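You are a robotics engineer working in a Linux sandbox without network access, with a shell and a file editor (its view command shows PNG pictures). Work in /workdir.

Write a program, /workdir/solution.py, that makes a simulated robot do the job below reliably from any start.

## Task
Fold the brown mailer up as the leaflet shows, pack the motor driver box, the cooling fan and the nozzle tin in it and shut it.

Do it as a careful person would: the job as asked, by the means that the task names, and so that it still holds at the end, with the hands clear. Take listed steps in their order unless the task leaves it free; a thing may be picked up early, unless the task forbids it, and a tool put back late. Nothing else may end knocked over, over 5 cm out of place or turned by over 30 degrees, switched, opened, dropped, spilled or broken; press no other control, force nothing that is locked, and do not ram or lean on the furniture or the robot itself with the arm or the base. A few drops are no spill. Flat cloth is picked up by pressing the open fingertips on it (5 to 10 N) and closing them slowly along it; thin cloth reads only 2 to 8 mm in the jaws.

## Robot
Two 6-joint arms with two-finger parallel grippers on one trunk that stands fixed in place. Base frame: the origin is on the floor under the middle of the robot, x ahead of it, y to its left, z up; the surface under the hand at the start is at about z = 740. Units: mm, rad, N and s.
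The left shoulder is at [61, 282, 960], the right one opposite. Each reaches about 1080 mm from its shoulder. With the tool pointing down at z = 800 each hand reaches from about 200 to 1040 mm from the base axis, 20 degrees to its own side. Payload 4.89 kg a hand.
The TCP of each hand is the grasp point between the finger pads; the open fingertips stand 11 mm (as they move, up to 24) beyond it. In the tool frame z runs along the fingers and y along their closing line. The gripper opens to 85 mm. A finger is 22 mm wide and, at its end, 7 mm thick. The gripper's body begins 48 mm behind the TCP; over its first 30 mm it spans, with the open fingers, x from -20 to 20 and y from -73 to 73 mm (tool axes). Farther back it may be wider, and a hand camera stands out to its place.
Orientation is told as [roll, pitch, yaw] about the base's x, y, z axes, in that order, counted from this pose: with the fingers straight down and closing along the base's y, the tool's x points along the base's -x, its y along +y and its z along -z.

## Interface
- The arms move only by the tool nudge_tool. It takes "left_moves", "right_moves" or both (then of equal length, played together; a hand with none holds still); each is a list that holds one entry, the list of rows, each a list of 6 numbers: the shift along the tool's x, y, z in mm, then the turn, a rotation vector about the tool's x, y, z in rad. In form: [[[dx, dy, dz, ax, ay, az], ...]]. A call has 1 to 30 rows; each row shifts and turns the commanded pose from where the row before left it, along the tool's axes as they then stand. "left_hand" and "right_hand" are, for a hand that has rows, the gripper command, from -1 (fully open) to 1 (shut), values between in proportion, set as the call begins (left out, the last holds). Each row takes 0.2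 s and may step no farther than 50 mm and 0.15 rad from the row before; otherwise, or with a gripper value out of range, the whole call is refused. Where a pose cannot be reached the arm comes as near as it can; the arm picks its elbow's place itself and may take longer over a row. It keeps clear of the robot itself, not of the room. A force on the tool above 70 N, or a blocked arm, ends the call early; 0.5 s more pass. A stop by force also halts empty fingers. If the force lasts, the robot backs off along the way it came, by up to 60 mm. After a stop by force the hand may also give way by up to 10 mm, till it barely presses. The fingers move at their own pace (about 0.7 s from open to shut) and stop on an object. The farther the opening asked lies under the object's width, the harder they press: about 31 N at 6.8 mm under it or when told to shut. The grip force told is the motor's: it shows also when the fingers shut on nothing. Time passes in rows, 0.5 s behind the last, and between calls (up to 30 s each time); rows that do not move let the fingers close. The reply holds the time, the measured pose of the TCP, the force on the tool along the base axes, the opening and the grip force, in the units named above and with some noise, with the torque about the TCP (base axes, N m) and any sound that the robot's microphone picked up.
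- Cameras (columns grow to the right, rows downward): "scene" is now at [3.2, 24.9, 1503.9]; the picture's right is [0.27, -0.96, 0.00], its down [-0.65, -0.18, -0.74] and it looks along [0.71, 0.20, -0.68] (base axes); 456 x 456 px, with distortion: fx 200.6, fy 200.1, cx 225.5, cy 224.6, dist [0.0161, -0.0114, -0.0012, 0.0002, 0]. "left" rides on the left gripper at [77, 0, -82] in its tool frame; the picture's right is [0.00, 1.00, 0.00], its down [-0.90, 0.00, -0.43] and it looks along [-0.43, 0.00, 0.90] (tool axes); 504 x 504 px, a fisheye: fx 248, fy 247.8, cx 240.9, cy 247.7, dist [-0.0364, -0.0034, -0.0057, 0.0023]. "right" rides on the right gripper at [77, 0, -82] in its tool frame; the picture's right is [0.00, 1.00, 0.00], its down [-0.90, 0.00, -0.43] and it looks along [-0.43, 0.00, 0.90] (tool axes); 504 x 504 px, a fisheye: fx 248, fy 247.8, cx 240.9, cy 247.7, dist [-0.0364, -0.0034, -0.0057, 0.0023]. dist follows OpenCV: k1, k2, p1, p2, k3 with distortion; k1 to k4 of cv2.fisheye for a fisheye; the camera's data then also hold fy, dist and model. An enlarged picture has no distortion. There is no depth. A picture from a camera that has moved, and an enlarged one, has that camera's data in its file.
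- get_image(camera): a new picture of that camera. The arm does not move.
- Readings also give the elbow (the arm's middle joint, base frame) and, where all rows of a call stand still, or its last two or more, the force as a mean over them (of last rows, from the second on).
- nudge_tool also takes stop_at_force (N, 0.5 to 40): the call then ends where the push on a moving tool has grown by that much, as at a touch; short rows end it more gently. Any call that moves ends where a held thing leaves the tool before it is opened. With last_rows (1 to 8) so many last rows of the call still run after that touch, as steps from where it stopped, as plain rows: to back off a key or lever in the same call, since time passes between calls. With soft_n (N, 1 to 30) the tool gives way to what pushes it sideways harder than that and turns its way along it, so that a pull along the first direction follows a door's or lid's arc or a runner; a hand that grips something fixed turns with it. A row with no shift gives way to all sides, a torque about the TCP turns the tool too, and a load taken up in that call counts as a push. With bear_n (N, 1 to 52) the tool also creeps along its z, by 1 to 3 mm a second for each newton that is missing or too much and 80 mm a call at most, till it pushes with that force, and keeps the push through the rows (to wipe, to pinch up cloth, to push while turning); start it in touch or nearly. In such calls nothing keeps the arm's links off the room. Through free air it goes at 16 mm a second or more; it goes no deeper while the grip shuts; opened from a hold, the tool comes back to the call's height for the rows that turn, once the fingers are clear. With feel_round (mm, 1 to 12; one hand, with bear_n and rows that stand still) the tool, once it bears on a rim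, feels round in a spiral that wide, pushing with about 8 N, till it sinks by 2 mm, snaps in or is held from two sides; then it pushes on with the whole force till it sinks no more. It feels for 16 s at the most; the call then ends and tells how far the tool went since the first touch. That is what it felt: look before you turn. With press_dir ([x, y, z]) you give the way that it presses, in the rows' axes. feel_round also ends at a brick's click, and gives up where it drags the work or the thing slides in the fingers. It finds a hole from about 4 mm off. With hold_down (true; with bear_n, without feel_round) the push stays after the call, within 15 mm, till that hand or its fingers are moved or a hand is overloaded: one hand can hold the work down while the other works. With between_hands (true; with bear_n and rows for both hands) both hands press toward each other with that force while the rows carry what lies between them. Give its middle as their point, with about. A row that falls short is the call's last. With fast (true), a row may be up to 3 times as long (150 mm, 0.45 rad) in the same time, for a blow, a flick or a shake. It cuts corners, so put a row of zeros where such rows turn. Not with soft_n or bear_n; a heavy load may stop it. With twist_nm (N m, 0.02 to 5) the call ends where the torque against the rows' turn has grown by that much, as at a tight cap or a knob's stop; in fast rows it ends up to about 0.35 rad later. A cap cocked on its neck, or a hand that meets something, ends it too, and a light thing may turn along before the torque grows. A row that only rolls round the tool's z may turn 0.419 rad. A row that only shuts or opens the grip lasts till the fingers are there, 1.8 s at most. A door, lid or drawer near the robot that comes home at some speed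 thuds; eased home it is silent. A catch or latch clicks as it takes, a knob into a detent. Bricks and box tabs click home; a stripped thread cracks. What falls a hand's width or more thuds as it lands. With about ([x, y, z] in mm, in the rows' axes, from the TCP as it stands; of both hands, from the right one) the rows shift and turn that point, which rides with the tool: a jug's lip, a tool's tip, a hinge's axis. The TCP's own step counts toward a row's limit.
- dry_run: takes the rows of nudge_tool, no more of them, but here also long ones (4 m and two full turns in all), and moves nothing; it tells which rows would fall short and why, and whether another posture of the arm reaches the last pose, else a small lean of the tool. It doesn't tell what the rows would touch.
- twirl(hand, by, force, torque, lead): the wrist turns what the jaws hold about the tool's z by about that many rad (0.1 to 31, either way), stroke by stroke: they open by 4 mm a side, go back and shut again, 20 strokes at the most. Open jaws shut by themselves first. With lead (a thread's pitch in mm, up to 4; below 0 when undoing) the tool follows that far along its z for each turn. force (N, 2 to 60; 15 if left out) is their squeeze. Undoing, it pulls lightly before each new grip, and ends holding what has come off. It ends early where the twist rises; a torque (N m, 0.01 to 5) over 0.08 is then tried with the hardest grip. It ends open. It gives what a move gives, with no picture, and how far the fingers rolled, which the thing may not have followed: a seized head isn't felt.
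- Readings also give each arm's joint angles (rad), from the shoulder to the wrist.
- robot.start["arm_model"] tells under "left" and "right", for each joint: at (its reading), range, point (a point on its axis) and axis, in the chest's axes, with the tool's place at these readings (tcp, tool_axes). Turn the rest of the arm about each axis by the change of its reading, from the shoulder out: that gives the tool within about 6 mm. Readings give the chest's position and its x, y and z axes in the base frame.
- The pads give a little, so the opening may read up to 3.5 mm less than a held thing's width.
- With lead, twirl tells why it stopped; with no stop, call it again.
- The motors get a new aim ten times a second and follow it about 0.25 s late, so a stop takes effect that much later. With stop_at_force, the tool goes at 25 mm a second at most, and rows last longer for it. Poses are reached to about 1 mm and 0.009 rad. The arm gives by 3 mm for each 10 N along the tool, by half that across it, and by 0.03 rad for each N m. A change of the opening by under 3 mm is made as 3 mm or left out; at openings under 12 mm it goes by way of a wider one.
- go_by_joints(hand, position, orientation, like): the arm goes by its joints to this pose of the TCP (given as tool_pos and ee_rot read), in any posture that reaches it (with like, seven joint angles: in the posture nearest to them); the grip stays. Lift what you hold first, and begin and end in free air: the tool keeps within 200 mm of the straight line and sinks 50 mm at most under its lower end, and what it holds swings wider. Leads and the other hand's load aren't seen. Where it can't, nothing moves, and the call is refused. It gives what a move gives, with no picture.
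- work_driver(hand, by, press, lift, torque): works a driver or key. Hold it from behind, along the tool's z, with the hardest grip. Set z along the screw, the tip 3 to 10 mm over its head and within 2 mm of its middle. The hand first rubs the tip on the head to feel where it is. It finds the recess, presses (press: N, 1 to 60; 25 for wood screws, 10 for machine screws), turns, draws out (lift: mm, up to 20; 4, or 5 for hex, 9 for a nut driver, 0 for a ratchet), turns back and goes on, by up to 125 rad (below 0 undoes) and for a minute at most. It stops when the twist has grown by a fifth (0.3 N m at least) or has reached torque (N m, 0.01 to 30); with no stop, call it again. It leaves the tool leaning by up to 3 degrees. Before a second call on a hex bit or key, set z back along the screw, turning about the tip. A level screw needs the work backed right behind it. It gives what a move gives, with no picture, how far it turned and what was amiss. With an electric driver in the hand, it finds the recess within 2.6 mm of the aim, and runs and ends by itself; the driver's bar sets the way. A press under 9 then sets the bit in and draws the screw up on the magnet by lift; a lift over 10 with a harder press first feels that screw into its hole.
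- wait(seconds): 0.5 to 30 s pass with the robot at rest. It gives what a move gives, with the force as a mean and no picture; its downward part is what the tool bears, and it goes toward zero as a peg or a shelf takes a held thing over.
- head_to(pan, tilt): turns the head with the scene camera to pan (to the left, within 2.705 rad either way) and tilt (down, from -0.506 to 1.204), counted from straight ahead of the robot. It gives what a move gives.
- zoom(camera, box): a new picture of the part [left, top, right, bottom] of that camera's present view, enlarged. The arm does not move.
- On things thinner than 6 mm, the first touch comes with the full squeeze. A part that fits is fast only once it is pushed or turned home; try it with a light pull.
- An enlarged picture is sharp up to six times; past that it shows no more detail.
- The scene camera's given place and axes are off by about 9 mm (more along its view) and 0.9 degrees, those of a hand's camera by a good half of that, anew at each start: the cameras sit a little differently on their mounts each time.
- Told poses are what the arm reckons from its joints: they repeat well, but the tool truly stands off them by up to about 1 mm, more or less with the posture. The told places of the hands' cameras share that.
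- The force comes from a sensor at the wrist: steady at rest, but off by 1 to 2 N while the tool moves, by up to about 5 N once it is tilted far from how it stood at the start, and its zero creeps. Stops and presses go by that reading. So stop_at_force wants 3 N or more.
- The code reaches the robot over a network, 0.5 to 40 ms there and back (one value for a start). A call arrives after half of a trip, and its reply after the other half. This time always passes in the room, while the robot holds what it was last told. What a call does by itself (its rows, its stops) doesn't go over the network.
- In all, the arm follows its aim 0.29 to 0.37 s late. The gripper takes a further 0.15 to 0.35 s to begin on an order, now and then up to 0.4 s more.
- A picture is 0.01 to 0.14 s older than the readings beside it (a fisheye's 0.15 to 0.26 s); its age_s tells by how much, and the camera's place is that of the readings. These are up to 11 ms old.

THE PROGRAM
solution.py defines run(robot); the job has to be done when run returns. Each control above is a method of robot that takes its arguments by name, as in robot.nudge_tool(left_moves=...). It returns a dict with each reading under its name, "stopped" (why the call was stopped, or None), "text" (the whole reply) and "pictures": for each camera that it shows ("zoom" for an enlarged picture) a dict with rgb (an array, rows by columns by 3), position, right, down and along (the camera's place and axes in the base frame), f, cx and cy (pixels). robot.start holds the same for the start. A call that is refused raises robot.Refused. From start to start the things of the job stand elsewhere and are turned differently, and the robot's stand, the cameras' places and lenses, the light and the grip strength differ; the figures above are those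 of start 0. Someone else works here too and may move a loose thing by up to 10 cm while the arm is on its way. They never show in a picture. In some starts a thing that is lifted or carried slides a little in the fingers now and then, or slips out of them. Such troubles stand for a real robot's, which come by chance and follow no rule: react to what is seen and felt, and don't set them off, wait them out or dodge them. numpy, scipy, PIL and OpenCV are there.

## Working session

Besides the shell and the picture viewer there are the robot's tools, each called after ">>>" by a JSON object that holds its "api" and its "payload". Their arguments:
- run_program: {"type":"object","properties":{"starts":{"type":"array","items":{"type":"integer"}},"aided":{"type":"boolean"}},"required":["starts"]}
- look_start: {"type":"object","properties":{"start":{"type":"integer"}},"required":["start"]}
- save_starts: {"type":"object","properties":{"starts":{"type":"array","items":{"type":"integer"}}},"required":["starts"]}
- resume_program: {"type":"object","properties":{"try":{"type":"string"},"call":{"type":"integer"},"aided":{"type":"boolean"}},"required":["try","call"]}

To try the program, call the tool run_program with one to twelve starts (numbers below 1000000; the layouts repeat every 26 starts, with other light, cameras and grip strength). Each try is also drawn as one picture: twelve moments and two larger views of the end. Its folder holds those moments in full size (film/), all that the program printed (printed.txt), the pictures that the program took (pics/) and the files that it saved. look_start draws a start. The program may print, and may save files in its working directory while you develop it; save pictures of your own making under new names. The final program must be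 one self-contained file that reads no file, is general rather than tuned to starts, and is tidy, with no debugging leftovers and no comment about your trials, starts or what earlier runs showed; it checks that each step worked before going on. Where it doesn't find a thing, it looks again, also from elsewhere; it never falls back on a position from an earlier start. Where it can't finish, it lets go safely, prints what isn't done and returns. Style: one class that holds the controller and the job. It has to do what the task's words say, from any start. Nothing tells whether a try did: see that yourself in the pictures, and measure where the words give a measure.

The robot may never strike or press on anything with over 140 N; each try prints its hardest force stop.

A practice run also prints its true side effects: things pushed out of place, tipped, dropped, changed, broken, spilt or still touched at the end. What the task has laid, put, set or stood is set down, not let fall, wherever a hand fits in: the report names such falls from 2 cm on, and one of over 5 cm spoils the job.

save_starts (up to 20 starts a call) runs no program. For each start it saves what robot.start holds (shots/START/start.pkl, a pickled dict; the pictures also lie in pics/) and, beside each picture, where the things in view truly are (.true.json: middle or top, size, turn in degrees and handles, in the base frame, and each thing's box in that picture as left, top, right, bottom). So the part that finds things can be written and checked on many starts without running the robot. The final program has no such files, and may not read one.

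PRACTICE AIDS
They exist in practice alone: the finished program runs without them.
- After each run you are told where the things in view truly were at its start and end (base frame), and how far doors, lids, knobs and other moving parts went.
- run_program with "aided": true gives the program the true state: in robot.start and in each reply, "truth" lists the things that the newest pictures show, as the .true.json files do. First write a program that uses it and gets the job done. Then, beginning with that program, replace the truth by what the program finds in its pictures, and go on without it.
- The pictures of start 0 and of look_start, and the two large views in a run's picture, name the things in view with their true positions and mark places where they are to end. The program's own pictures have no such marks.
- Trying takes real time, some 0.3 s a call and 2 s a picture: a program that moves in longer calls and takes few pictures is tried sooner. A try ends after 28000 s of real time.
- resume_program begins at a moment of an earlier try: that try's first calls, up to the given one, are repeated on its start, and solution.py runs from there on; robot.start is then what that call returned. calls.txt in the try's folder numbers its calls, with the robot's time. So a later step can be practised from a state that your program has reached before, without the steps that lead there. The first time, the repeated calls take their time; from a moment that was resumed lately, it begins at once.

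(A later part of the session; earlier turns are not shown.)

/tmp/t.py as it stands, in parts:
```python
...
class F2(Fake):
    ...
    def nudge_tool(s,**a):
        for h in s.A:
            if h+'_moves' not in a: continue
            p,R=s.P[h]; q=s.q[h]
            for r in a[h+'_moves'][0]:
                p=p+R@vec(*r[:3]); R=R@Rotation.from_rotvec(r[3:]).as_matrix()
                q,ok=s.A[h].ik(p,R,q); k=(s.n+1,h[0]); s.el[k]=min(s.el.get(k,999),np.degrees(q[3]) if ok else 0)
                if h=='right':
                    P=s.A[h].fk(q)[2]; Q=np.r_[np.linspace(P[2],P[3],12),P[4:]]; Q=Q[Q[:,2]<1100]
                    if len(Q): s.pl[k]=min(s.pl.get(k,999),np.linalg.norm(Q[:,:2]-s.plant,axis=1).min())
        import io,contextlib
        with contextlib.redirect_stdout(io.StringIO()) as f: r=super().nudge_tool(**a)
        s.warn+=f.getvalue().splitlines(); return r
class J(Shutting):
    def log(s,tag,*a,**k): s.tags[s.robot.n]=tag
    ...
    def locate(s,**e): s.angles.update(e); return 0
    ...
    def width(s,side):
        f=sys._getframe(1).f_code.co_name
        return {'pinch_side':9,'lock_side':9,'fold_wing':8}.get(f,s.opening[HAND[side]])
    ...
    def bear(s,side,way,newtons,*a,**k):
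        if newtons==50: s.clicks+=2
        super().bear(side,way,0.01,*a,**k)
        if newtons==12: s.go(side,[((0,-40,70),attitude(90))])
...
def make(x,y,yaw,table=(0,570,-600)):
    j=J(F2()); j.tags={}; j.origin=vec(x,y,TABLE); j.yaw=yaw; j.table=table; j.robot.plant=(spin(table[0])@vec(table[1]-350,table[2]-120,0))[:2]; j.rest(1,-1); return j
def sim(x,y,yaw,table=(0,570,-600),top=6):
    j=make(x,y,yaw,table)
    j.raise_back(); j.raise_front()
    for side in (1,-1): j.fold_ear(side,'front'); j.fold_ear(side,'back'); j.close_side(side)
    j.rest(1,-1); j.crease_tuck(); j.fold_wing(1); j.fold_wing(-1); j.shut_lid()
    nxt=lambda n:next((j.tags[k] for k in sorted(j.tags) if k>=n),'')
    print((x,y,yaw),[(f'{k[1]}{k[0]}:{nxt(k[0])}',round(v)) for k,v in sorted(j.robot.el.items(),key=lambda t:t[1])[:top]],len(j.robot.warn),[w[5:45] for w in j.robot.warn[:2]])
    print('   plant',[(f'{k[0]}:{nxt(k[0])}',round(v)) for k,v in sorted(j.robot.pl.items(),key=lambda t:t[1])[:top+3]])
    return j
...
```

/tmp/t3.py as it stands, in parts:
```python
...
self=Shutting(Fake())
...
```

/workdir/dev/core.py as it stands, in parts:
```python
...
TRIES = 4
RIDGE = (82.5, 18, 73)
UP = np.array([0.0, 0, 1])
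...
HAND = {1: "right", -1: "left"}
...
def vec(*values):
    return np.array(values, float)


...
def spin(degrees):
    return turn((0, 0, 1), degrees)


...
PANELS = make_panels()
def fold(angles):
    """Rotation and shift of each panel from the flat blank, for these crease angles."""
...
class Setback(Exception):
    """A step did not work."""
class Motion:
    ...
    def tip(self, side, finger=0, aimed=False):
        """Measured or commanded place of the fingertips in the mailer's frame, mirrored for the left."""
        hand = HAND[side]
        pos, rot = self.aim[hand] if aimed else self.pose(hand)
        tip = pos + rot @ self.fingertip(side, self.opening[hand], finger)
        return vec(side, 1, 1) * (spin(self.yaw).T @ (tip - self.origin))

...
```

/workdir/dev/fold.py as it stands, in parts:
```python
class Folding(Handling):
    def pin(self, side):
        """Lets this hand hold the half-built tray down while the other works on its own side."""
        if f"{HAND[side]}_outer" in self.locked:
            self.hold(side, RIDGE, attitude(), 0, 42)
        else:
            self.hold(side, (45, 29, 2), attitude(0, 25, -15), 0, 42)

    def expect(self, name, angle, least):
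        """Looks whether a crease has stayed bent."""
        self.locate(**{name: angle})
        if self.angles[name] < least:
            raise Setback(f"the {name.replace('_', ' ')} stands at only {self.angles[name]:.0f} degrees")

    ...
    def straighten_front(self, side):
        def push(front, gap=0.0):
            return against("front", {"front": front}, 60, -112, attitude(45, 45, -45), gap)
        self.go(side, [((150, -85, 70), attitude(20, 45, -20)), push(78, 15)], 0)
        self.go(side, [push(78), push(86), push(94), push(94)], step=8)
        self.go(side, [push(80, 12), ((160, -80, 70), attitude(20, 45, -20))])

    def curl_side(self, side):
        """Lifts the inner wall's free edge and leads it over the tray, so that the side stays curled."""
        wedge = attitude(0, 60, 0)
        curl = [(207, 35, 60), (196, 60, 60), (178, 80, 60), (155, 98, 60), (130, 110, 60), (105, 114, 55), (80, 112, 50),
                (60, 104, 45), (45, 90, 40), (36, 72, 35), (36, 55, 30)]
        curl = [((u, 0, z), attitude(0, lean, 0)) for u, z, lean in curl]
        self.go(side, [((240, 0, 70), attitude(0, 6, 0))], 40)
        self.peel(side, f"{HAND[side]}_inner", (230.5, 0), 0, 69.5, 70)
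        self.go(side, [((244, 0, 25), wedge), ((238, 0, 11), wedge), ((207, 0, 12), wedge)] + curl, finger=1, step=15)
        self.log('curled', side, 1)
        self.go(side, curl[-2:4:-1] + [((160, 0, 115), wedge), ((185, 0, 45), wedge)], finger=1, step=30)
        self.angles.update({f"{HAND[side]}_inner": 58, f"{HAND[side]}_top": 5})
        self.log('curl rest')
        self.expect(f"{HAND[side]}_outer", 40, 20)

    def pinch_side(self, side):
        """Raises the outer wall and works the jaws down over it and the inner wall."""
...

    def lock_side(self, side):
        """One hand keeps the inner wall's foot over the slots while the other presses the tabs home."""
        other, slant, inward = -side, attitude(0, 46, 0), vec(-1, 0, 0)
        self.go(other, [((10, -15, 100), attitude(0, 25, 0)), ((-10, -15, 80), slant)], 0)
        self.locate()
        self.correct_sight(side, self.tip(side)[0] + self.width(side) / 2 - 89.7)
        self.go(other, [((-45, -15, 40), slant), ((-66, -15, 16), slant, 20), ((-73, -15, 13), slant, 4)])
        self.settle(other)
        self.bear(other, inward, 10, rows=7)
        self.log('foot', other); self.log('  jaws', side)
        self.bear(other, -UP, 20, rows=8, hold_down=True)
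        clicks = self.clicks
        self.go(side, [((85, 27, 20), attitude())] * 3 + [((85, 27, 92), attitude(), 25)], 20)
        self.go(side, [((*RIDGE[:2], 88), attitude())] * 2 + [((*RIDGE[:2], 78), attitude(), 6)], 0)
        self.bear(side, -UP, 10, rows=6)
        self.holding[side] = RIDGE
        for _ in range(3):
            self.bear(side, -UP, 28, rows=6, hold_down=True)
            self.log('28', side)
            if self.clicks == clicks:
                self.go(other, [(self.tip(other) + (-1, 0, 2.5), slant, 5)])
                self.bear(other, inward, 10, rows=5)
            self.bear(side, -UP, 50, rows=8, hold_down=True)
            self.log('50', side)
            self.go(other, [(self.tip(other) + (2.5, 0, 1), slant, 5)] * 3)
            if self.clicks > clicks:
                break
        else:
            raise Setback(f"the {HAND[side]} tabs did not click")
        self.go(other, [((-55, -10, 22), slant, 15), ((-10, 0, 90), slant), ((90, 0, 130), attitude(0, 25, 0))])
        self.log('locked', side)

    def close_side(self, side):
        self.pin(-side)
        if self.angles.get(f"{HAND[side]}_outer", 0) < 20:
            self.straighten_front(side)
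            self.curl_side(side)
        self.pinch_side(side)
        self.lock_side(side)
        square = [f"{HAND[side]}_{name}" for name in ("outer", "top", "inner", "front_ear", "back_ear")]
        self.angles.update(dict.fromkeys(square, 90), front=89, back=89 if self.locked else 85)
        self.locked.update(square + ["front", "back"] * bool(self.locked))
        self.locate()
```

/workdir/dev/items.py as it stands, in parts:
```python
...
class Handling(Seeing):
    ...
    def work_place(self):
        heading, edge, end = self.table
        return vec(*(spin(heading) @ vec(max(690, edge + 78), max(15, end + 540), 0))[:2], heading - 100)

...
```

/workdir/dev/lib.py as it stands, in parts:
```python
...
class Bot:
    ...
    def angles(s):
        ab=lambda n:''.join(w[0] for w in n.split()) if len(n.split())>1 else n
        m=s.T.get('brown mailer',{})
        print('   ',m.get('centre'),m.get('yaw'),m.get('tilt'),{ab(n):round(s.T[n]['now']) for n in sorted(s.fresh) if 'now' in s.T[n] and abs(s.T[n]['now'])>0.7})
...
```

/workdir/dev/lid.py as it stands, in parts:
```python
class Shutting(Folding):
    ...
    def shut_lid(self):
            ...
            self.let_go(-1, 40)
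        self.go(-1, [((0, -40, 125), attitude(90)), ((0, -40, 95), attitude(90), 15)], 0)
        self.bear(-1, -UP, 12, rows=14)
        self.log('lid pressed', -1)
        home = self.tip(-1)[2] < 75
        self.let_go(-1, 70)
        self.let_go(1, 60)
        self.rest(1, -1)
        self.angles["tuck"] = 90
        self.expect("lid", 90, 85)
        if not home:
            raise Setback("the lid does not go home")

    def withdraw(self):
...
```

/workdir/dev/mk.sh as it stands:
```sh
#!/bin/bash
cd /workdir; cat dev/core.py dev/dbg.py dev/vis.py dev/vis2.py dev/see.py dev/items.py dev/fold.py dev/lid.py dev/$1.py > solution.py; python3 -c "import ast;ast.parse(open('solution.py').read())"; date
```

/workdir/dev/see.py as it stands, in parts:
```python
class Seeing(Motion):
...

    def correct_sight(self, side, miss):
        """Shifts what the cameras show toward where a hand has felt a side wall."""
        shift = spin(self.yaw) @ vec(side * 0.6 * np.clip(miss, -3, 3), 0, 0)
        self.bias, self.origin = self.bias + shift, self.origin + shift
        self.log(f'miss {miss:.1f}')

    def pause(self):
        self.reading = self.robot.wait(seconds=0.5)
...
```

View /tmp/m.png

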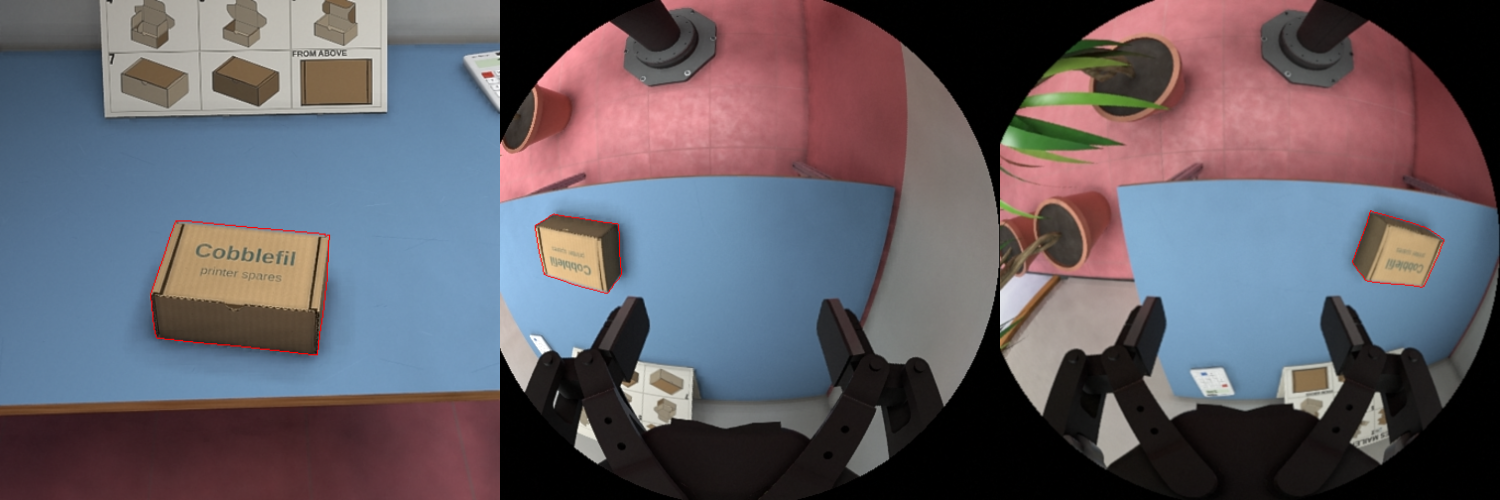

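```bash
cd /workdir && mkdir -p dev/old/v47 && cp dev/{core,see,items,fold,lid,vis,vis2}.py dev/old/v47/ && python3 - <<'E'
import re
def sub(f,a,b,n=1):
    s=open(f).read(); assert s.count(a)>=1,(f,a); open(f,'w').write(s.replace(a,b))
sub('dev/core.py','RIDGE = (82.5, 18, 73)','RIDGE = (82.5, 18, 71)')
sub('dev/see.py','''    def correct_sight(self, side, miss):
        """Shifts what the cameras show toward where a hand has felt a side wall."""
        shift = spin(self.yaw) @ vec(side * 0.6 * np.clip(miss, -3, 3), 0, 0)
        self.bias, self.origin = self.bias + shift, self.origin + shift
        self.log(f'miss {miss:.1f}')

''','')
sub('dev/fold.py','''    def lock_side(self, side):''','''    def felt_shift(self, side):
        """How far the side wall between the jaws stands from where the mailer is believed to be."""
        return spin(self.yaw) @ vec(side * np.clip(self.tip(side)[0] + self.width(side) / 2 - 89.7, -7, 7), 0, 0)

    def lock_side(self, side):''')
sub('dev/fold.py','''        self.correct_sight(side, self.tip(side)[0] + self.width(side) / 2 - 89.7)
''','''        miss = 0.6 * np.clip(self.felt_shift(side), -3, 3)
        self.bias, self.origin = self.bias + miss, self.origin + miss
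        self.log(f'miss {miss}')
''')
sub('dev/fold.py','''        self.bear(other, -UP, 20, rows=8, hold_down=True)
        clicks''','''        self.bear(other, -UP, 20, rows=8, hold_down=True)
        self.origin = self.origin + self.felt_shift(side)
        clicks''')
sub('dev/fold.py','''            raise Setback(f"the {HAND[side]} tabs did not click")
''','''            raise Setback(f"the {HAND[side]} tabs did not click")
        square = [f"{HAND[side]}_{name}" for name in ("outer", "top", "inner", "front_ear", "back_ear")]
        self.angles.update(dict.fromkeys(square, 90), front=89, back=89 if self.locked else 85)
        self.locked.update(square + ["front", "back"] * bool(self.locked))
''')
sub('dev/fold.py','''    def close_side(self, side):
        self.pin(-side)
        if self.angles.get(f"{HAND[side]}_outer", 0) < 20:
            self.straighten_front(side)
            self.curl_side(side)
        self.pinch_side(side)
        self.lock_side(side)
        square = [f"{HAND[side]}_{name}" for name in ("outer", "top", "inner", "front_ear", "back_ear")]
        self.angles.update(dict.fromkeys(square, 90), front=89, back=89 if self.locked else 85)
        self.locked.update(square + ["front", "back"] * bool(self.locked))
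        self.locate()
''','''    def close_side(self, side):
        outer = f"{HAND[side]}_outer"
        if outer not in self.locked:
            self.pin(-side)
            if self.angles.get(outer, 0) < 20:
                self.straighten_front(side)
                self.curl_side(side)
            self.pinch_side(side)
            self.lock_side(side)
        self.locate()
''')
sub('dev/fold.py','''        curl = [(207, 35, 60), (196, 60, 60), (178, 80, 60),''','''        curl = [(242, 28, 35), (235, 10, 43), (219, 10, 49), (207, 33, 53), (196, 60, 56), (178, 80, 60),''')
sub('dev/fold.py''',''' (155, 98, 60), (130, 110, 60), (105, 114, 55), (80, 112, 50),
                (60, 104, 45),''',''' (155, 98, 60), (130, 110, 60),
                (105, 114, 55), (80, 112, 50), (60, 104, 45),''')
sub('dev/fold.py','''[((244, 0, 25), wedge), ((238, 0, 11), wedge), ((207, 0, 12), wedge)] + curl, finger=1''','curl, finger=1')
sub('dev/fold.py','curl[-2:4:-1] + [((160, 0, 115), wedge), ((185, 0, 45), wedge)]','curl[-2:7:-1] + [((160, 0, 115), wedge), ((180, 0, 45), wedge)]')
sub('dev/lid.py','''        self.angles["tuck"] = 90
        self.expect("lid", 90, 85)
''','''        self.angles["tuck"] = 90
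        self.locked.update(PANELS)
        self.expect("lid", 90, 85)
        self.expect("tuck", 90, 75)
''')
s=open('dev/t.py').read()
s=s.replace("s.pl[k]=min(s.pl.get(k,999),np.linalg.norm(Q[:,:2]-s.plant,axis=1).min())","Q=Q@spin(s.table[0])-(*s.table[1:],0); s.pl[k]=min(s.pl.get(k,999),(Q[:,1]-np.clip(-Q[:,0]-150,0,100)*0.4).min())").replace("j.table=table;","j.table=j.robot.table=table;")
open('dev/t.py','w').write(s)
E
python3 dev/t.py "
sim(707,75.7,-99.4,(0,622,-465));sim(697,29,-100.5,(0,571,-510));sim(700,90,-100,(0,622,-450))"
```

```text
(707, 75.7, -99.4) [('l84:back ear', 33), ('r26:held', 33), ('r14:pinched', 34), ('r12:peeled', 34), ('r23:pressed', 36), ('l162:tuck 113', 37)] 4 ['call 84 left bad0 jump0.33 low123 sinw2 ', 'call 129 right bad0 jump0.21 low88 sinw2']
   plant [('21:pressed', -3), ('26:held', 5), ('144:held', 11), ('33:edge', 13), ('147:held', 13), ('14:pinched', 15), ('60:curled', 15), ('22:pressed', 19), ('61:curl rest', 23)]
(697, 29, -100.5) [('l84:back ear', 34), ('l162:tuck 113', 39), ('r14:pinched', 42), ('r26:held', 43), ('l85:back ear', 45), ('r23:pressed', 45)] 4 ['call 84 left bad0 jump0.33 low123 sinw2 ', 'call 129 right bad0 jump0.21 low88 sinw2']
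   plant [('21:pressed', -2), ('26:held', 7), ('33:edge', 15), ('14:pinched', 15), ('144:held', 18), ('22:pressed', 20), ('147:held', 21), ('60:curled', 29), ('48:back ear', 31)]
(700, 90, -100) [('l84:back ear', 34), ('r12:peeled', 36), ('r26:held', 37), ('l162:tuck 113', 37), ('r13:pinched', 39), ('r14:pinched', 39)] 4 ['call 84 left bad0 jump0.33 low123 sinw2 ', 'call 129 right bad0 jump0.21 low88 sinw2']
   plant [('21:pressed', -7), ('26:held', 2), ('144:held', 8), ('60:curled', 9), ('33:edge', 9), ('147:held', 10), ('14:pinched', 11), ('22:pressed', 15), ('61:curl rest', 17)]
```

```bash
cd /workdir && python3 - <<'E'
s=open('dev/t.py').read()
s=s.replace("s.pl[k]=min(s.pl.get(k,999),(Q[:,1]-np.clip(-Q[:,0]-150,0,100)*0.4).min())","m=Q[:,1]-np.clip(-Q[:,0]-150,0,100)*0.4+np.clip(Q[:,0],0,999); s.pl[k]=min(s.pl.get(k,(999,)),(round(m.min()),*map(int,Q[m.argmin()])))")
s=s.replace("[(f'{k[0]}:{nxt(k[0])}',round(v)) for k,v in sorted(j.robot.pl","[(f'{k[0]}:{nxt(k[0])}',v[1:]) for k,v in sorted(j.robot.pl")
open('dev/t.py','w').write(s)
E
python3 dev/t.py "
sim(700,90,-100,(0,622,-450));sim(690,90,-100,(0,571,-450))"
```

```text
(700, 90, -100) [('l84:back ear', 34), ('r12:peeled', 36), ('r26:held', 37), ('l162:tuck 113', 37), ('r13:pinched', 39), ('r14:pinched', 39)] 4 ['call 84 left bad0 jump0.33 low123 sinw2 ', 'call 129 right bad0 jump0.21 low88 sinw2']
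   plant [('21:pressed', (-6, 2, 1073)), ('144:held', (-44, 7, 995)), ('60:curled', (-183, 22, 1099)), ('26:held', (-12, 9, 1062)), ('147:held', (-50, 10, 992)), ('33:edge', (-20, 15, 1077)), ('61:curl rest', (-170, 25, 1070)), ('14:pinched', (-24, 18, 1039)), ('62:rolled', (-180, 32, 1097))]
(690, 90, -100) [('l84:back ear', 39), ('r12:peeled', 40), ('l162:tuck 113', 41), ('r26:held', 41), ('r13:pinched', 43), ('r14:pinched', 43)] 3 ['call 129 right bad0 jump0.20 low88 sinw2', 'call 130 right bad0 jump0.03 low94 sinw2']
   plant [('21:pressed', (-18, 6, 1091)), ('144:held', (-3, 7, 995)), ('147:held', (-9, 10, 992)), ('26:held', (0, 10, 1085)), ('60:curled', (-55, 17, 931)), ('14:pinched', (-13, 20, 1062)), ('22:pressed', (-9, 21, 1063)), ('61:curl rest', (-51, 23, 910)), ('142:wing 140', (-14, 22, 986))]
```

```bash
cd /workdir && sed -i 's/max(15, end + 540)/max(15, end + 545)/' dev/items.py
dev/mk.sh e18
```

```text
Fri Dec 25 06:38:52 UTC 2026
```

>>> {"api": "run_program", "payload": {"starts": [41,56,54,68,52,58,71,53,61,74], "aided": true}}

```text
start 41: the program ran to its end; ended at 756 s after 537 calls; force stops 0; side effects: none; picture: runs/048_start41/film.png
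truly, at the start (base frame, mm): brown mailer middle [759.0, 183.0, 741.0], turned -60.0 degrees; motor driver box middle [756.0, 425.0, 748.0], turned 94.0 degrees; brown mailer inside top [762.0, 185.0, 743.0], turned -60.0 degrees; cooling fan middle [877.0, -85.0, 748.0], turned 88.0 degrees; nozzle tin middle [832.0, -195.0, 748.0], turned -116.0 degrees; brown mailer left inner wall middle [659.0, 354.0, 741.0], turned to 0.0 degrees (shut 90.0, open 0.0); brown mailer left wall top middle [678.0, 322.0, 741.0], turned to 0.0 degrees (shut 90.0, open 0.0); brown mailer left front ear middle [626.0, 233.0, 741.0], turned to -0.0 degrees (shut 90.0, open 0.0); brown mailer left outer wall middle [697.0, 289.0, 741.0], turned to -0.0 degrees (shut 90.0, open 0.0); brown mailer left back ear middle [781.0, 323.0, 741.0], turned to 0.0 degrees (shut 90.0, open 0.0); brown mailer front wall middle [680.0, 137.0, 741.0], turned to 0.0 degrees (shut 90.0, open 0.0); brown mailer left lid wing middle [863.0, 362.0, 741.0], turned to 0.0 degrees (shut 90.0, open 0.0); brown mailer back wall middle [837.0, 229.0, 741.0], turned to -0.0 degrees (shut 90.0, open 0.0); brown mailer right front ear middle [737.0, 43.0, 741.0], turned to -0.0 degrees (shut 90.0, open 0.0)
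truly, at the end (base frame, mm): brown mailer middle [707.0, 85.0, 741.0], turned -99.0 degrees; brown mailer right wall top middle [693.0, 1.0, 810.0], turned to 93.9 degrees (shut 90.0, open 0.0); brown mailer left wall top middle [721.0, 169.0, 810.0], turned to 93.6 degrees (shut 90.0, open 0.0); brown mailer right outer wall middle [693.0, -2.0, 776.0], turned to 89.6 degrees (shut 90.0, open 0.0); brown mailer right front ear middle [662.0, 6.0, 775.0], turned to 89.5 degrees (shut 90.0, open 0.0); brown mailer right lid wing middle [697.0, 10.0, 783.0], turned to 93.9 degrees (shut 90.0, open 0.0); brown mailer right inner wall middle [694.0, 5.0, 776.0], turned to 85.5 degrees (shut 90.0, open 0.0); brown mailer left outer wall middle [721.0, 172.0, 776.0], turned to 89.6 degrees (shut 90.0, open 0.0); brown mailer left lid wing middle [721.0, 159.0, 783.0], turned to 94.4 degrees (shut 90.0, open 0.0); brown mailer left inner wall middle [720.0, 165.0, 776.0], turned to 85.8 degrees (shut 90.0, open 0.0); brown mailer lid middle [708.0, 85.0, 808.0], turned to 91.5 degrees (shut 90.0, open 0.0); brown mailer front wall middle [651.0, 94.0, 776.0], turned to 89.3 degrees (shut 90.0, open 0.0); brown mailer tuck flap middle [654.0, 94.0, 775.0], turned to 88.1 degrees (shut 90.0, open 0.0)
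truly, parts that move: brown mailer left inner wall turns from 90 (shut) to 0 (open) degrees: 0 at the start, -0.1 to 135.1 on the way, 85.8 at the end; brown mailer left wall top turns from 90 (shut) to 0 (open) degrees: 0 at the start, -1.3 to 94.9 on the way, 93.6 at the end; brown mailer left front ear turns from 90 (shut) to 0 (open) degrees: -0 at the start, -78.8 to 172 on the way, 89.5 at the end; brown mailer left outer wall turns from 90 (shut) to 0 (open) degrees: -0 at the start, -0 to 90.4 on the way, 89.6 at the end; brown mailer left back ear turns from 90 (shut) to 0 (open) degrees: 0 at the start, -50 to 172 on the way, 89.5 at the end; brown mailer front wall turns from 90 (shut) to 0 (open) degrees: 0 at the start, 0 to 162 on the way, 89.3 at the end; brown mailer left lid wing turns from 90 (shut) to 0 (open) degrees: 0 at the start, 0 to 172 on the way, 94.4 at the end; brown mailer back wall turns from 90 (shut) to 0 (open) degrees: -0 at the start, -0 to 153.4 on the way, 90.9 at the end
  >> 251 heard: click, click
  >> 309 heard: click, click
The mailer is folded, packed and shut.

start 56: the program ran to its end; ended at 774 s after 554 calls; force stops 1, the hardest at 70 N; side effects: none; picture: runs/048_start56/film.png
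truly, at the start (base frame, mm): brown mailer middle [706.0, 23.0, 741.0], turned -100.0 degrees; motor driver box middle [717.0, 391.0, 748.0], turned 156.0 degrees; brown mailer inside top [710.0, 23.0, 743.0], turned -100.0 degrees; cooling fan middle [757.0, -275.0, 748.0], turned 152.0 degrees; nozzle tin middle [921.0, -249.0, 748.0], turned 77.0 degrees; brown mailer left front ear middle [637.0, 147.0, 741.0], turned to -0.0 degrees (shut 90.0, open 0.0); brown mailer right inner wall middle [671.0, -172.0, 741.0], turned to 0.0 degrees (shut 90.0, open 0.0); brown mailer right wall top middle [677.0, -135.0, 741.0], turned to 0.0 degrees (shut 90.0, open 0.0); brown mailer right front ear middle [598.0, -69.0, 741.0], turned to -0.0 degrees (shut 90.0, open 0.0); brown mailer left wall top middle [734.0, 182.0, 741.0], turned to 0.0 degrees (shut 90.0, open 0.0); brown mailer left inner wall middle [741.0, 218.0, 741.0], turned to 0.0 degrees (shut 90.0, open 0.0); brown mailer right outer wall middle [684.0, -98.0, 741.0], turned to -0.0 degrees (shut 90.0, open 0.0); brown mailer left outer wall middle [728.0, 144.0, 741.0], turned to -0.0 degrees (shut 90.0, open 0.0); brown mailer front wall middle [617.0, 39.0, 741.0], turned to 0.0 degrees (shut 90.0, open 0.0); brown mailer right back ear middle [774.0, -101.0, 741.0], turned to 0.0 degrees (shut 90.0, open 0.0); brown mailer left back ear middle [814.0, 116.0, 741.0], turned to 0.0 degrees (shut 90.0, open 0.0)
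truly, at the end (base frame, mm): brown mailer middle [703.0, 30.0, 741.0], turned -98.0 degrees; brown mailer right wall top middle [692.0, -55.0, 810.0], turned to 93.3 degrees (shut 90.0, open 0.0); brown mailer left wall top middle [714.0, 114.0, 810.0], turned to 92.8 degrees (shut 90.0, open 0.0); brown mailer right front ear middle [660.0, -51.0, 775.0], turned to 89.5 degrees (shut 90.0, open 0.0); brown mailer right outer wall middle [691.0, -58.0, 776.0], turned to 89.6 degrees (shut 90.0, open 0.0); brown mailer left outer wall middle [714.0, 117.0, 776.0], turned to 89.6 degrees (shut 90.0, open 0.0); brown mailer right lid wing middle [695.0, -45.0, 783.0], turned to 94.3 degrees (shut 90.0, open 0.0); brown mailer right inner wall middle [692.0, -51.0, 776.0], turned to 86.1 degrees (shut 90.0, open 0.0); brown mailer left lid wing middle [714.0, 104.0, 783.0], turned to 94.3 degrees (shut 90.0, open 0.0); brown mailer left inner wall middle [714.0, 110.0, 776.0], turned to 86.6 degrees (shut 90.0, open 0.0); brown mailer lid middle [703.0, 30.0, 808.0], turned to 91.5 degrees (shut 90.0, open 0.0); brown mailer front wall middle [647.0, 37.0, 776.0], turned to 89.4 degrees (shut 90.0, open 0.0); brown mailer tuck flap middle [650.0, 37.0, 775.0], turned to 88.1 degrees (shut 90.0, open 0.0)
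truly, parts that move: brown mailer left front ear turns from 90 (shut) to 0 (open) degrees: -0 at the start, -78.9 to 172 on the way, 89.5 at the end; brown mailer right inner wall turns from 90 (shut) to 0 (open) degrees: 0 at the start, -0.1 to 132.6 on the way, 86.1 at the end; brown mailer right wall top turns from 90 (shut) to 0 (open) degrees: 0 at the start, -1 to 95.1 on the way, 93.3 at the end; brown mailer right front ear turns from 90 (shut) to 0 (open) degrees: -0 at the start, -78.9 to 170.2 on the way, 89.5 at the end; brown mailer left wall top turns from 90 (shut) to 0 (open) degrees: 0 at the start, -1.3 to 94.5 on the way, 92.8 at the end; brown mailer left inner wall turns from 90 (shut) to 0 (open) degrees: 0 at the start, 0 to 135.4 on the way, 86.6 at the end; brown mailer right outer wall turns from 90 (shut) to 0 (open) degrees: -0 at the start, -0 to 90.4 on the way, 89.6 at the end; brown mailer left outer wall turns from 90 (shut) to 0 (open) degrees: -0 at the start, -0.1 to 90.4 on the way, 89.6 at the end
Trying again, because stopped in row 1 (left hand): the force on the tool passed its limit at 70 N (the readings are from after the stop); the commanded pose is now the measured one.
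trouble #130 t168 off[-0.9  0.1  0.2] back=3 lid=3 rw=28
  >> 268 heard: click, click
  >> 325 heard: click, click
The mailer is folded, packed and shut.

start 54: the program ran to its end; ended at 768 s after 553 calls; force stops 0; side effects: none; picture: runs/048_start54/film.png
truly, at the start (base frame, mm): brown mailer middle [812.0, -27.0, 741.0], turned 9.0 degrees; motor driver box middle [702.0, 326.0, 748.0], turned 101.0 degrees; brown mailer inside top [811.0, -23.0, 743.0], turned 9.0 degrees; cooling fan middle [738.0, -316.0, 748.0], turned -34.0 degrees; nozzle tin middle [649.0, -181.0, 748.0], turned -92.0 degrees; brown mailer tuck flap middle [770.0, 236.0, 741.0], turned to -0.0 degrees (shut 90.0, open 0.0); brown mailer left lid wing middle [682.0, 135.0, 741.0], turned to 0.0 degrees (shut 90.0, open 0.0); brown mailer lid middle [783.0, 151.0, 741.0], turned to -0.0 degrees (shut 90.0, open 0.0); brown mailer right lid wing middle [885.0, 167.0, 741.0], turned to 0.0 degrees (shut 90.0, open 0.0); brown mailer left back ear middle [689.0, 44.0, 741.0], turned to 0.0 degrees (shut 90.0, open 0.0); brown mailer back wall middle [797.0, 63.0, 741.0], turned to -0.0 degrees (shut 90.0, open 0.0); brown mailer right back ear middle [906.0, 79.0, 741.0], turned to 0.0 degrees (shut 90.0, open 0.0); brown mailer left outer wall middle [690.0, -46.0, 741.0], turned to -0.0 degrees (shut 90.0, open 0.0); brown mailer left wall top middle [653.0, -52.0, 741.0], turned to 0.0 degrees (shut 90.0, open 0.0); brown mailer left front ear middle [717.0, -133.0, 741.0], turned to -0.0 degrees (shut 90.0, open 0.0); brown mailer left inner wall middle [616.0, -58.0, 741.0], turned to 0.0 degrees (shut 90.0, open 0.0)
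truly, at the end (base frame, mm): brown mailer middle [698.0, 19.0, 741.0], turned -98.0 degrees; brown mailer right wall top middle [686.0, -66.0, 810.0], turned to 93.7 degrees (shut 90.0, open 0.0); brown mailer left wall top middle [710.0, 103.0, 810.0], turned to 93.1 degrees (shut 90.0, open 0.0); brown mailer right front ear middle [654.0, -61.0, 775.0], turned to 89.5 degrees (shut 90.0, open 0.0); brown mailer right outer wall middle [685.0, -69.0, 776.0], turned to 89.6 degrees (shut 90.0, open 0.0); brown mailer left outer wall middle [710.0, 106.0, 776.0], turned to 89.6 degrees (shut 90.0, open 0.0); brown mailer right lid wing middle [689.0, -56.0, 783.0], turned to 94.2 degrees (shut 90.0, open 0.0); brown mailer right inner wall middle [686.0, -62.0, 776.0], turned to 85.7 degrees (shut 90.0, open 0.0); brown mailer left lid wing middle [710.0, 93.0, 783.0], turned to 93.8 degrees (shut 90.0, open 0.0); brown mailer left inner wall middle [709.0, 99.0, 776.0], turned to 86.3 degrees (shut 90.0, open 0.0); brown mailer lid middle [698.0, 19.0, 808.0], turned to 91.4 degrees (shut 90.0, open 0.0); brown mailer front wall middle [641.0, 27.0, 776.0], turned to 89.3 degrees (shut 90.0, open 0.0); brown mailer tuck flap middle [644.0, 26.0, 775.0], turned to 88.2 degrees (shut 90.0, open 0.0)
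truly, parts that move: brown mailer tuck flap turns from 90 (shut) to 0 (open) degrees: -0 at the start, -0 to 112.4 on the way, 88.2 at the end; brown mailer left lid wing turns from 90 (shut) to 0 (open) degrees: 0 at the start, 0 to 172 on the way, 93.8 at the end; brown mailer lid turns from 90 (shut) to 0 (open) degrees: -0 at the start, -71.1 to 91.4 on the way, 91.4 at the end; brown mailer right lid wing turns from 90 (shut) to 0 (open) degrees: 0 at the start, 0 to 172 on the way, 94.2 at the end; brown mailer left back ear turns from 90 (shut) to 0 (open) degrees: 0 at the start, -75.1 to 172 on the way, 89.5 at the end; brown mailer back wall turns from 90 (shut) to 0 (open) degrees: -0 at the start, -0 to 160.5 on the way, 91 at the end; brown mailer right back ear turns from 90 (shut) to 0 (open) degrees: 0 at the start, -73.5 to 169.6 on the way, 89.5 at the end; brown mailer left outer wall turns from 90 (shut) to 0 (open) degrees: -0 at the start, -0 to 90.4 on the way, 89.6 at the end
  >> 266 heard: click, click
  >> 324 heard: click, click
The mailer is folded, packed and shut.

start 68: the program ran to its end; ended at 175 s after 121 calls; force stops 0; side effects: none; picture: runs/048_start68/film.png
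truly, at the start (base frame, mm): brown mailer middle [818.0, -38.0, 741.0], turned 20.0 degrees; motor driver box middle [736.0, 377.0, 748.0], turned -46.0 degrees; brown mailer inside top [817.0, -34.0, 743.0], turned 20.0 degrees; cooling fan middle [806.0, -303.0, 748.0], turned -136.0 degrees; nozzle tin middle [712.0, -386.0, 748.0], turned -64.0 degrees; brown mailer tuck flap middle [727.0, 212.0, 741.0], turned to -0.0 degrees (shut 90.0, open 0.0); brown mailer left lid wing middle [660.0, 96.0, 741.0], turned to 0.0 degrees (shut 90.0, open 0.0); brown mailer lid middle [757.0, 132.0, 741.0], turned to -0.0 degrees (shut 90.0, open 0.0); brown mailer right lid wing middle [853.0, 166.0, 741.0], turned to 0.0 degrees (shut 90.0, open 0.0); brown mailer left back ear middle [684.0, 9.0, 741.0], turned to 0.0 degrees (shut 90.0, open 0.0); brown mailer back wall middle [787.0, 48.0, 741.0], turned to -0.0 degrees (shut 90.0, open 0.0); brown mailer left front ear middle [745.0, -160.0, 741.0], turned to -0.0 degrees (shut 90.0, open 0.0); brown mailer right back ear middle [891.0, 84.0, 741.0], turned to 0.0 degrees (shut 90.0, open 0.0); brown mailer left inner wall middle [632.0, -106.0, 741.0], turned to -0.0 degrees (shut 90.0, open 0.0); brown mailer left wall top middle [667.0, -93.0, 741.0], turned to -0.0 degrees (shut 90.0, open 0.0); brown mailer left outer wall middle [702.0, -80.0, 741.0], turned to -0.0 degrees (shut 90.0, open 0.0)
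truly, at the end (base frame, mm): brown mailer middle [818.0, -38.0, 741.0], turned 20.0 degrees; motor driver box middle [694.0, 392.0, 748.0], turned -10.0 degrees; brown mailer inside top [817.0, -34.0, 743.0], turned 20.0 degrees; cooling fan middle [824.0, -374.0, 748.0], turned 171.0 degrees; nozzle tin middle [712.0, -386.0, 748.0], turned -64.0 degrees; brown mailer front wall middle [849.0, -123.0, 741.0], turned to 0.0 degrees (shut 90.0, open 0.0); brown mailer right front ear middle [952.0, -85.0, 741.0], turned to -0.0 degrees (shut 90.0, open 0.0); brown mailer right outer wall middle [934.0, 4.0, 741.0], turned to -0.0 degrees (shut 90.0, open 0.0); brown mailer right wall top middle [969.0, 17.0, 741.0], turned to 0.0 degrees (shut 90.0, open 0.0); brown mailer back wall middle [787.0, 48.0, 741.0], turned to -0.0 degrees (shut 90.0, open 0.0); brown mailer right back ear middle [891.0, 84.0, 741.0], turned to 0.0 degrees (shut 90.0, open 0.0); brown mailer right inner wall middle [1004.0, 29.0, 741.0], turned to 0.0 degrees (shut 90.0, open 0.0); brown mailer left front ear middle [745.0, -160.0, 741.0], turned to -0.0 degrees (shut 90.0, open 0.0); brown mailer left outer wall middle [702.0, -80.0, 741.0], turned to -0.0 degrees (shut 90.0, open 0.0); brown mailer left back ear middle [684.0, 9.0, 741.0], turned to 0.0 degrees (shut 90.0, open 0.0); brown mailer left wall top middle [667.0, -93.0, 741.0], turned to -0.0 degrees (shut 90.0, open 0.0)
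truly, parts that move: brown mailer tuck flap turns from 90 (shut) to 0 (open) degrees: -0 at the start, -0 to -0 on the way, -0 at the end; brown mailer left lid wing turns from 90 (shut) to 0 (open) degrees: 0 at the start, 0 to 0 on the way, 0 at the end; brown mailer lid turns from 90 (shut) to 0 (open) degrees: -0 at the start, -0 to -0 on the way, -0 at the end; brown mailer right lid wing turns from 90 (shut) to 0 (open) degrees: 0 at the start, 0 to 0 on the way, 0 at the end; brown mailer left back ear turns from 90 (shut) to 0 (open) degrees: 0 at the start, 0 to 0 on the way, 0 at the end; brown mailer back wall turns from 90 (shut) to 0 (open) degrees: -0 at the start, -0 to -0 on the way, -0 at the end; brown mailer left front ear turns from 90 (shut) to 0 (open) degrees: -0 at the start, -0 to -0 on the way, -0 at the end; brown mailer right back ear turns from 90 (shut) to 0 (open) degrees: 0 at the start, 0 to 0 on the way, 0 at the end
  >> 72 right hand out of reach, approached as far as the arm can: row 7 (row 7: joint 3 at its end (1 is at the shoulder); short by 10.0 mm and 0.017 rad)
Trying again, because out of reach.
trouble #72 t102 off[ 0.2  0.4 -0.1]
  >> 74 right hand out of reach, approached as far as the arm can: row 5 (row 5: joint 3 at its end (1 is at the shoulder); short by 16.0 mm and 0.0 rad)
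  >> 75 right hand out of reach, approached as far as the arm can: row 1 (row 1: joint 3 at its end (1 is at the shoulder); short by 18.0 mm and 0.0 rad)
  >> 87 right hand out of reach, approached as far as the arm can: row 1 (row 1: joint 3 at its end (1 is at the shoulder); short by 30.0 mm and 0.035 rad)
Trying again, because out of reach.
trouble #87 t125 off[-0.5  1.2 -0.2]
  >> 89 right hand out of reach, approached as far as the arm can: row 5 (row 5: joint 3 at its end (1 is at the shoulder); short by 16.0 mm and 0.0 rad)
  >> 90 right hand out of reach, approached as far as the arm can: row 1 (row 1: joint 3 at its end (1 is at the shoulder); short by 23.0 mm and 0.0 rad)
  >> 102 right hand out of reach, approached as far as the arm can: row 1 (row 1: joint 3 at its end (1 is at the shoulder); short by 32.0 mm and 0.035 rad)
Trying again, because out of reach.
trouble #102 t146 off[-0.8  1.1 -0.2]
  >> 104 right hand out of reach, approached as far as the arm can: row 5 (row 5: joint 3 at its end (1 is at the shoulder); short by 13.0 mm and 0.0 rad)
  >> 117 right hand out of reach, approached as far as the arm can: row 11 (row 11: joint 3 at its end (1 is at the shoulder); short by 43.0 mm and 0.035 rad)
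Stopped, because out of reach. Not done: slide the blank within reach; raise the back wall; raise the front wall; fold the right front ear in; fold the right back ear in; roll and lock the right side; fold the left front ear in; fold the left back ear in; roll and lock the left side; pack the motor driver box; pack the cooling fan; pack the nozzle tin; fold the tuck flap; fold the right wing; fold the left wing; shut the lid.
trouble #117 t172 off[-0.2  0.9 -0.2]
  >> 119 right hand out of reach, approached as far as the arm can: row 5 (row 5: joint 3 at its end (1 is at the shoulder); short by 14.0 mm and 0.0 rad)
  >> 120 right hand out of reach, approached as far as the arm can: row 1 (row 1: joint 3 at its end (1 is at the shoulder); short by 18.0 mm and 0.0 rad)

start 52: the program ran to its end; ended at 790 s after 550 calls; force stops 0; side effects: none; picture: runs/048_start52/film.png
truly, at the start (base frame, mm): brown mailer middle [716.0, 123.0, 741.0], turned -93.0 degrees; motor driver box middle [703.0, 449.0, 748.0], turned 118.0 degrees; brown mailer inside top [720.0, 123.0, 743.0], turned -93.0 degrees; cooling fan middle [962.0, -162.0, 748.0], turned 163.0 degrees; nozzle tin middle [701.0, -158.0, 748.0], turned -175.0 degrees; brown mailer left front ear middle [632.0, 238.0, 741.0], turned to -0.0 degrees (shut 90.0, open 0.0); brown mailer left inner wall middle [726.0, 321.0, 741.0], turned to 0.0 degrees (shut 90.0, open 0.0); brown mailer left wall top middle [724.0, 284.0, 741.0], turned to 0.0 degrees (shut 90.0, open 0.0); brown mailer left outer wall middle [722.0, 246.0, 741.0], turned to -0.0 degrees (shut 90.0, open 0.0); brown mailer right inner wall middle [705.0, -75.0, 741.0], turned to 0.0 degrees (shut 90.0, open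 0.0); brown mailer right wall top middle [707.0, -38.0, 741.0], turned to 0.0 degrees (shut 90.0, open 0.0); brown mailer front wall middle [625.0, 128.0, 741.0], turned to 0.0 degrees (shut 90.0, open 0.0); brown mailer right front ear middle [620.0, 18.0, 741.0], turned to -0.0 degrees (shut 90.0, open 0.0); brown mailer right outer wall middle [709.0, 0.0, 741.0], turned to -0.0 degrees (shut 90.0, open 0.0); brown mailer left back ear middle [811.0, 228.0, 741.0], turned to 0.0 degrees (shut 90.0, open 0.0); brown mailer right back ear middle [799.0, 8.0, 741.0], turned to 0.0 degrees (shut 90.0, open 0.0)
truly, at the end (base frame, mm): brown mailer middle [699.0, 85.0, 741.0], turned -97.0 degrees; brown mailer right wall top middle [688.0, 1.0, 810.0], turned to 93.6 degrees (shut 90.0, open 0.0); brown mailer left wall top middle [709.0, 170.0, 810.0], turned to 93.2 degrees (shut 90.0, open 0.0); brown mailer right front ear middle [657.0, 5.0, 775.0], turned to 89.5 degrees (shut 90.0, open 0.0); brown mailer right outer wall middle [688.0, -2.0, 776.0], turned to 89.6 degrees (shut 90.0, open 0.0); brown mailer left outer wall middle [709.0, 173.0, 776.0], turned to 89.6 degrees (shut 90.0, open 0.0); brown mailer right lid wing middle [691.0, 10.0, 783.0], turned to 93.5 degrees (shut 90.0, open 0.0); brown mailer right inner wall middle [689.0, 5.0, 776.0], turned to 85.8 degrees (shut 90.0, open 0.0); brown mailer left lid wing middle [709.0, 160.0, 783.0], turned to 94.0 degrees (shut 90.0, open 0.0); brown mailer left inner wall middle [708.0, 166.0, 776.0], turned to 86.2 degrees (shut 90.0, open 0.0); brown mailer lid middle [699.0, 85.0, 808.0], turned to 91.5 degrees (shut 90.0, open 0.0); brown mailer front wall middle [642.0, 92.0, 776.0], turned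 to 89.4 degrees (shut 90.0, open 0.0); brown mailer tuck flap middle [645.0, 92.0, 775.0], turned to 88.1 degrees (shut 90.0, open 0.0)
truly, parts that move: brown mailer left front ear turns from 90 (shut) to 0 (open) degrees: -0 at the start, -78.9 to 172 on the way, 89.5 at the end; brown mailer left inner wall turns from 90 (shut) to 0 (open) degrees: 0 at the start, 0 to 135.8 on the way, 86.2 at the end; brown mailer left wall top turns from 90 (shut) to 0 (open) degrees: 0 at the start, -1.2 to 95.1 on the way, 93.2 at the end; brown mailer left outer wall turns from 90 (shut) to 0 (open) degrees: -0 at the start, -0.1 to 90.4 on the way, 89.6 at the end; brown mailer right inner wall turns from 90 (shut) to 0 (open) degrees: 0 at the start, 0 to 132 on the way, 85.8 at the end; brown mailer right wall top turns from 90 (shut) to 0 (open) degrees: 0 at the start, -1.3 to 95.2 on the way, 93.6 at the end; brown mailer front wall turns from 90 (shut) to 0 (open) degrees: 0 at the start, 0 to 162 on the way, 89.4 at the end; brown mailer right front ear turns from 90 (shut) to 0 (open) degrees: -0 at the start, -78.9 to 171.5 on the way, 89.5 at the end
  >> 236 heard: click, click
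  >> 293 heard: click, click
The mailer is folded, packed and shut.

start 58: the program ran to its end; ended at 807 s after 578 calls; force stops 0; side effects: none; picture: runs/048_start58/film.png
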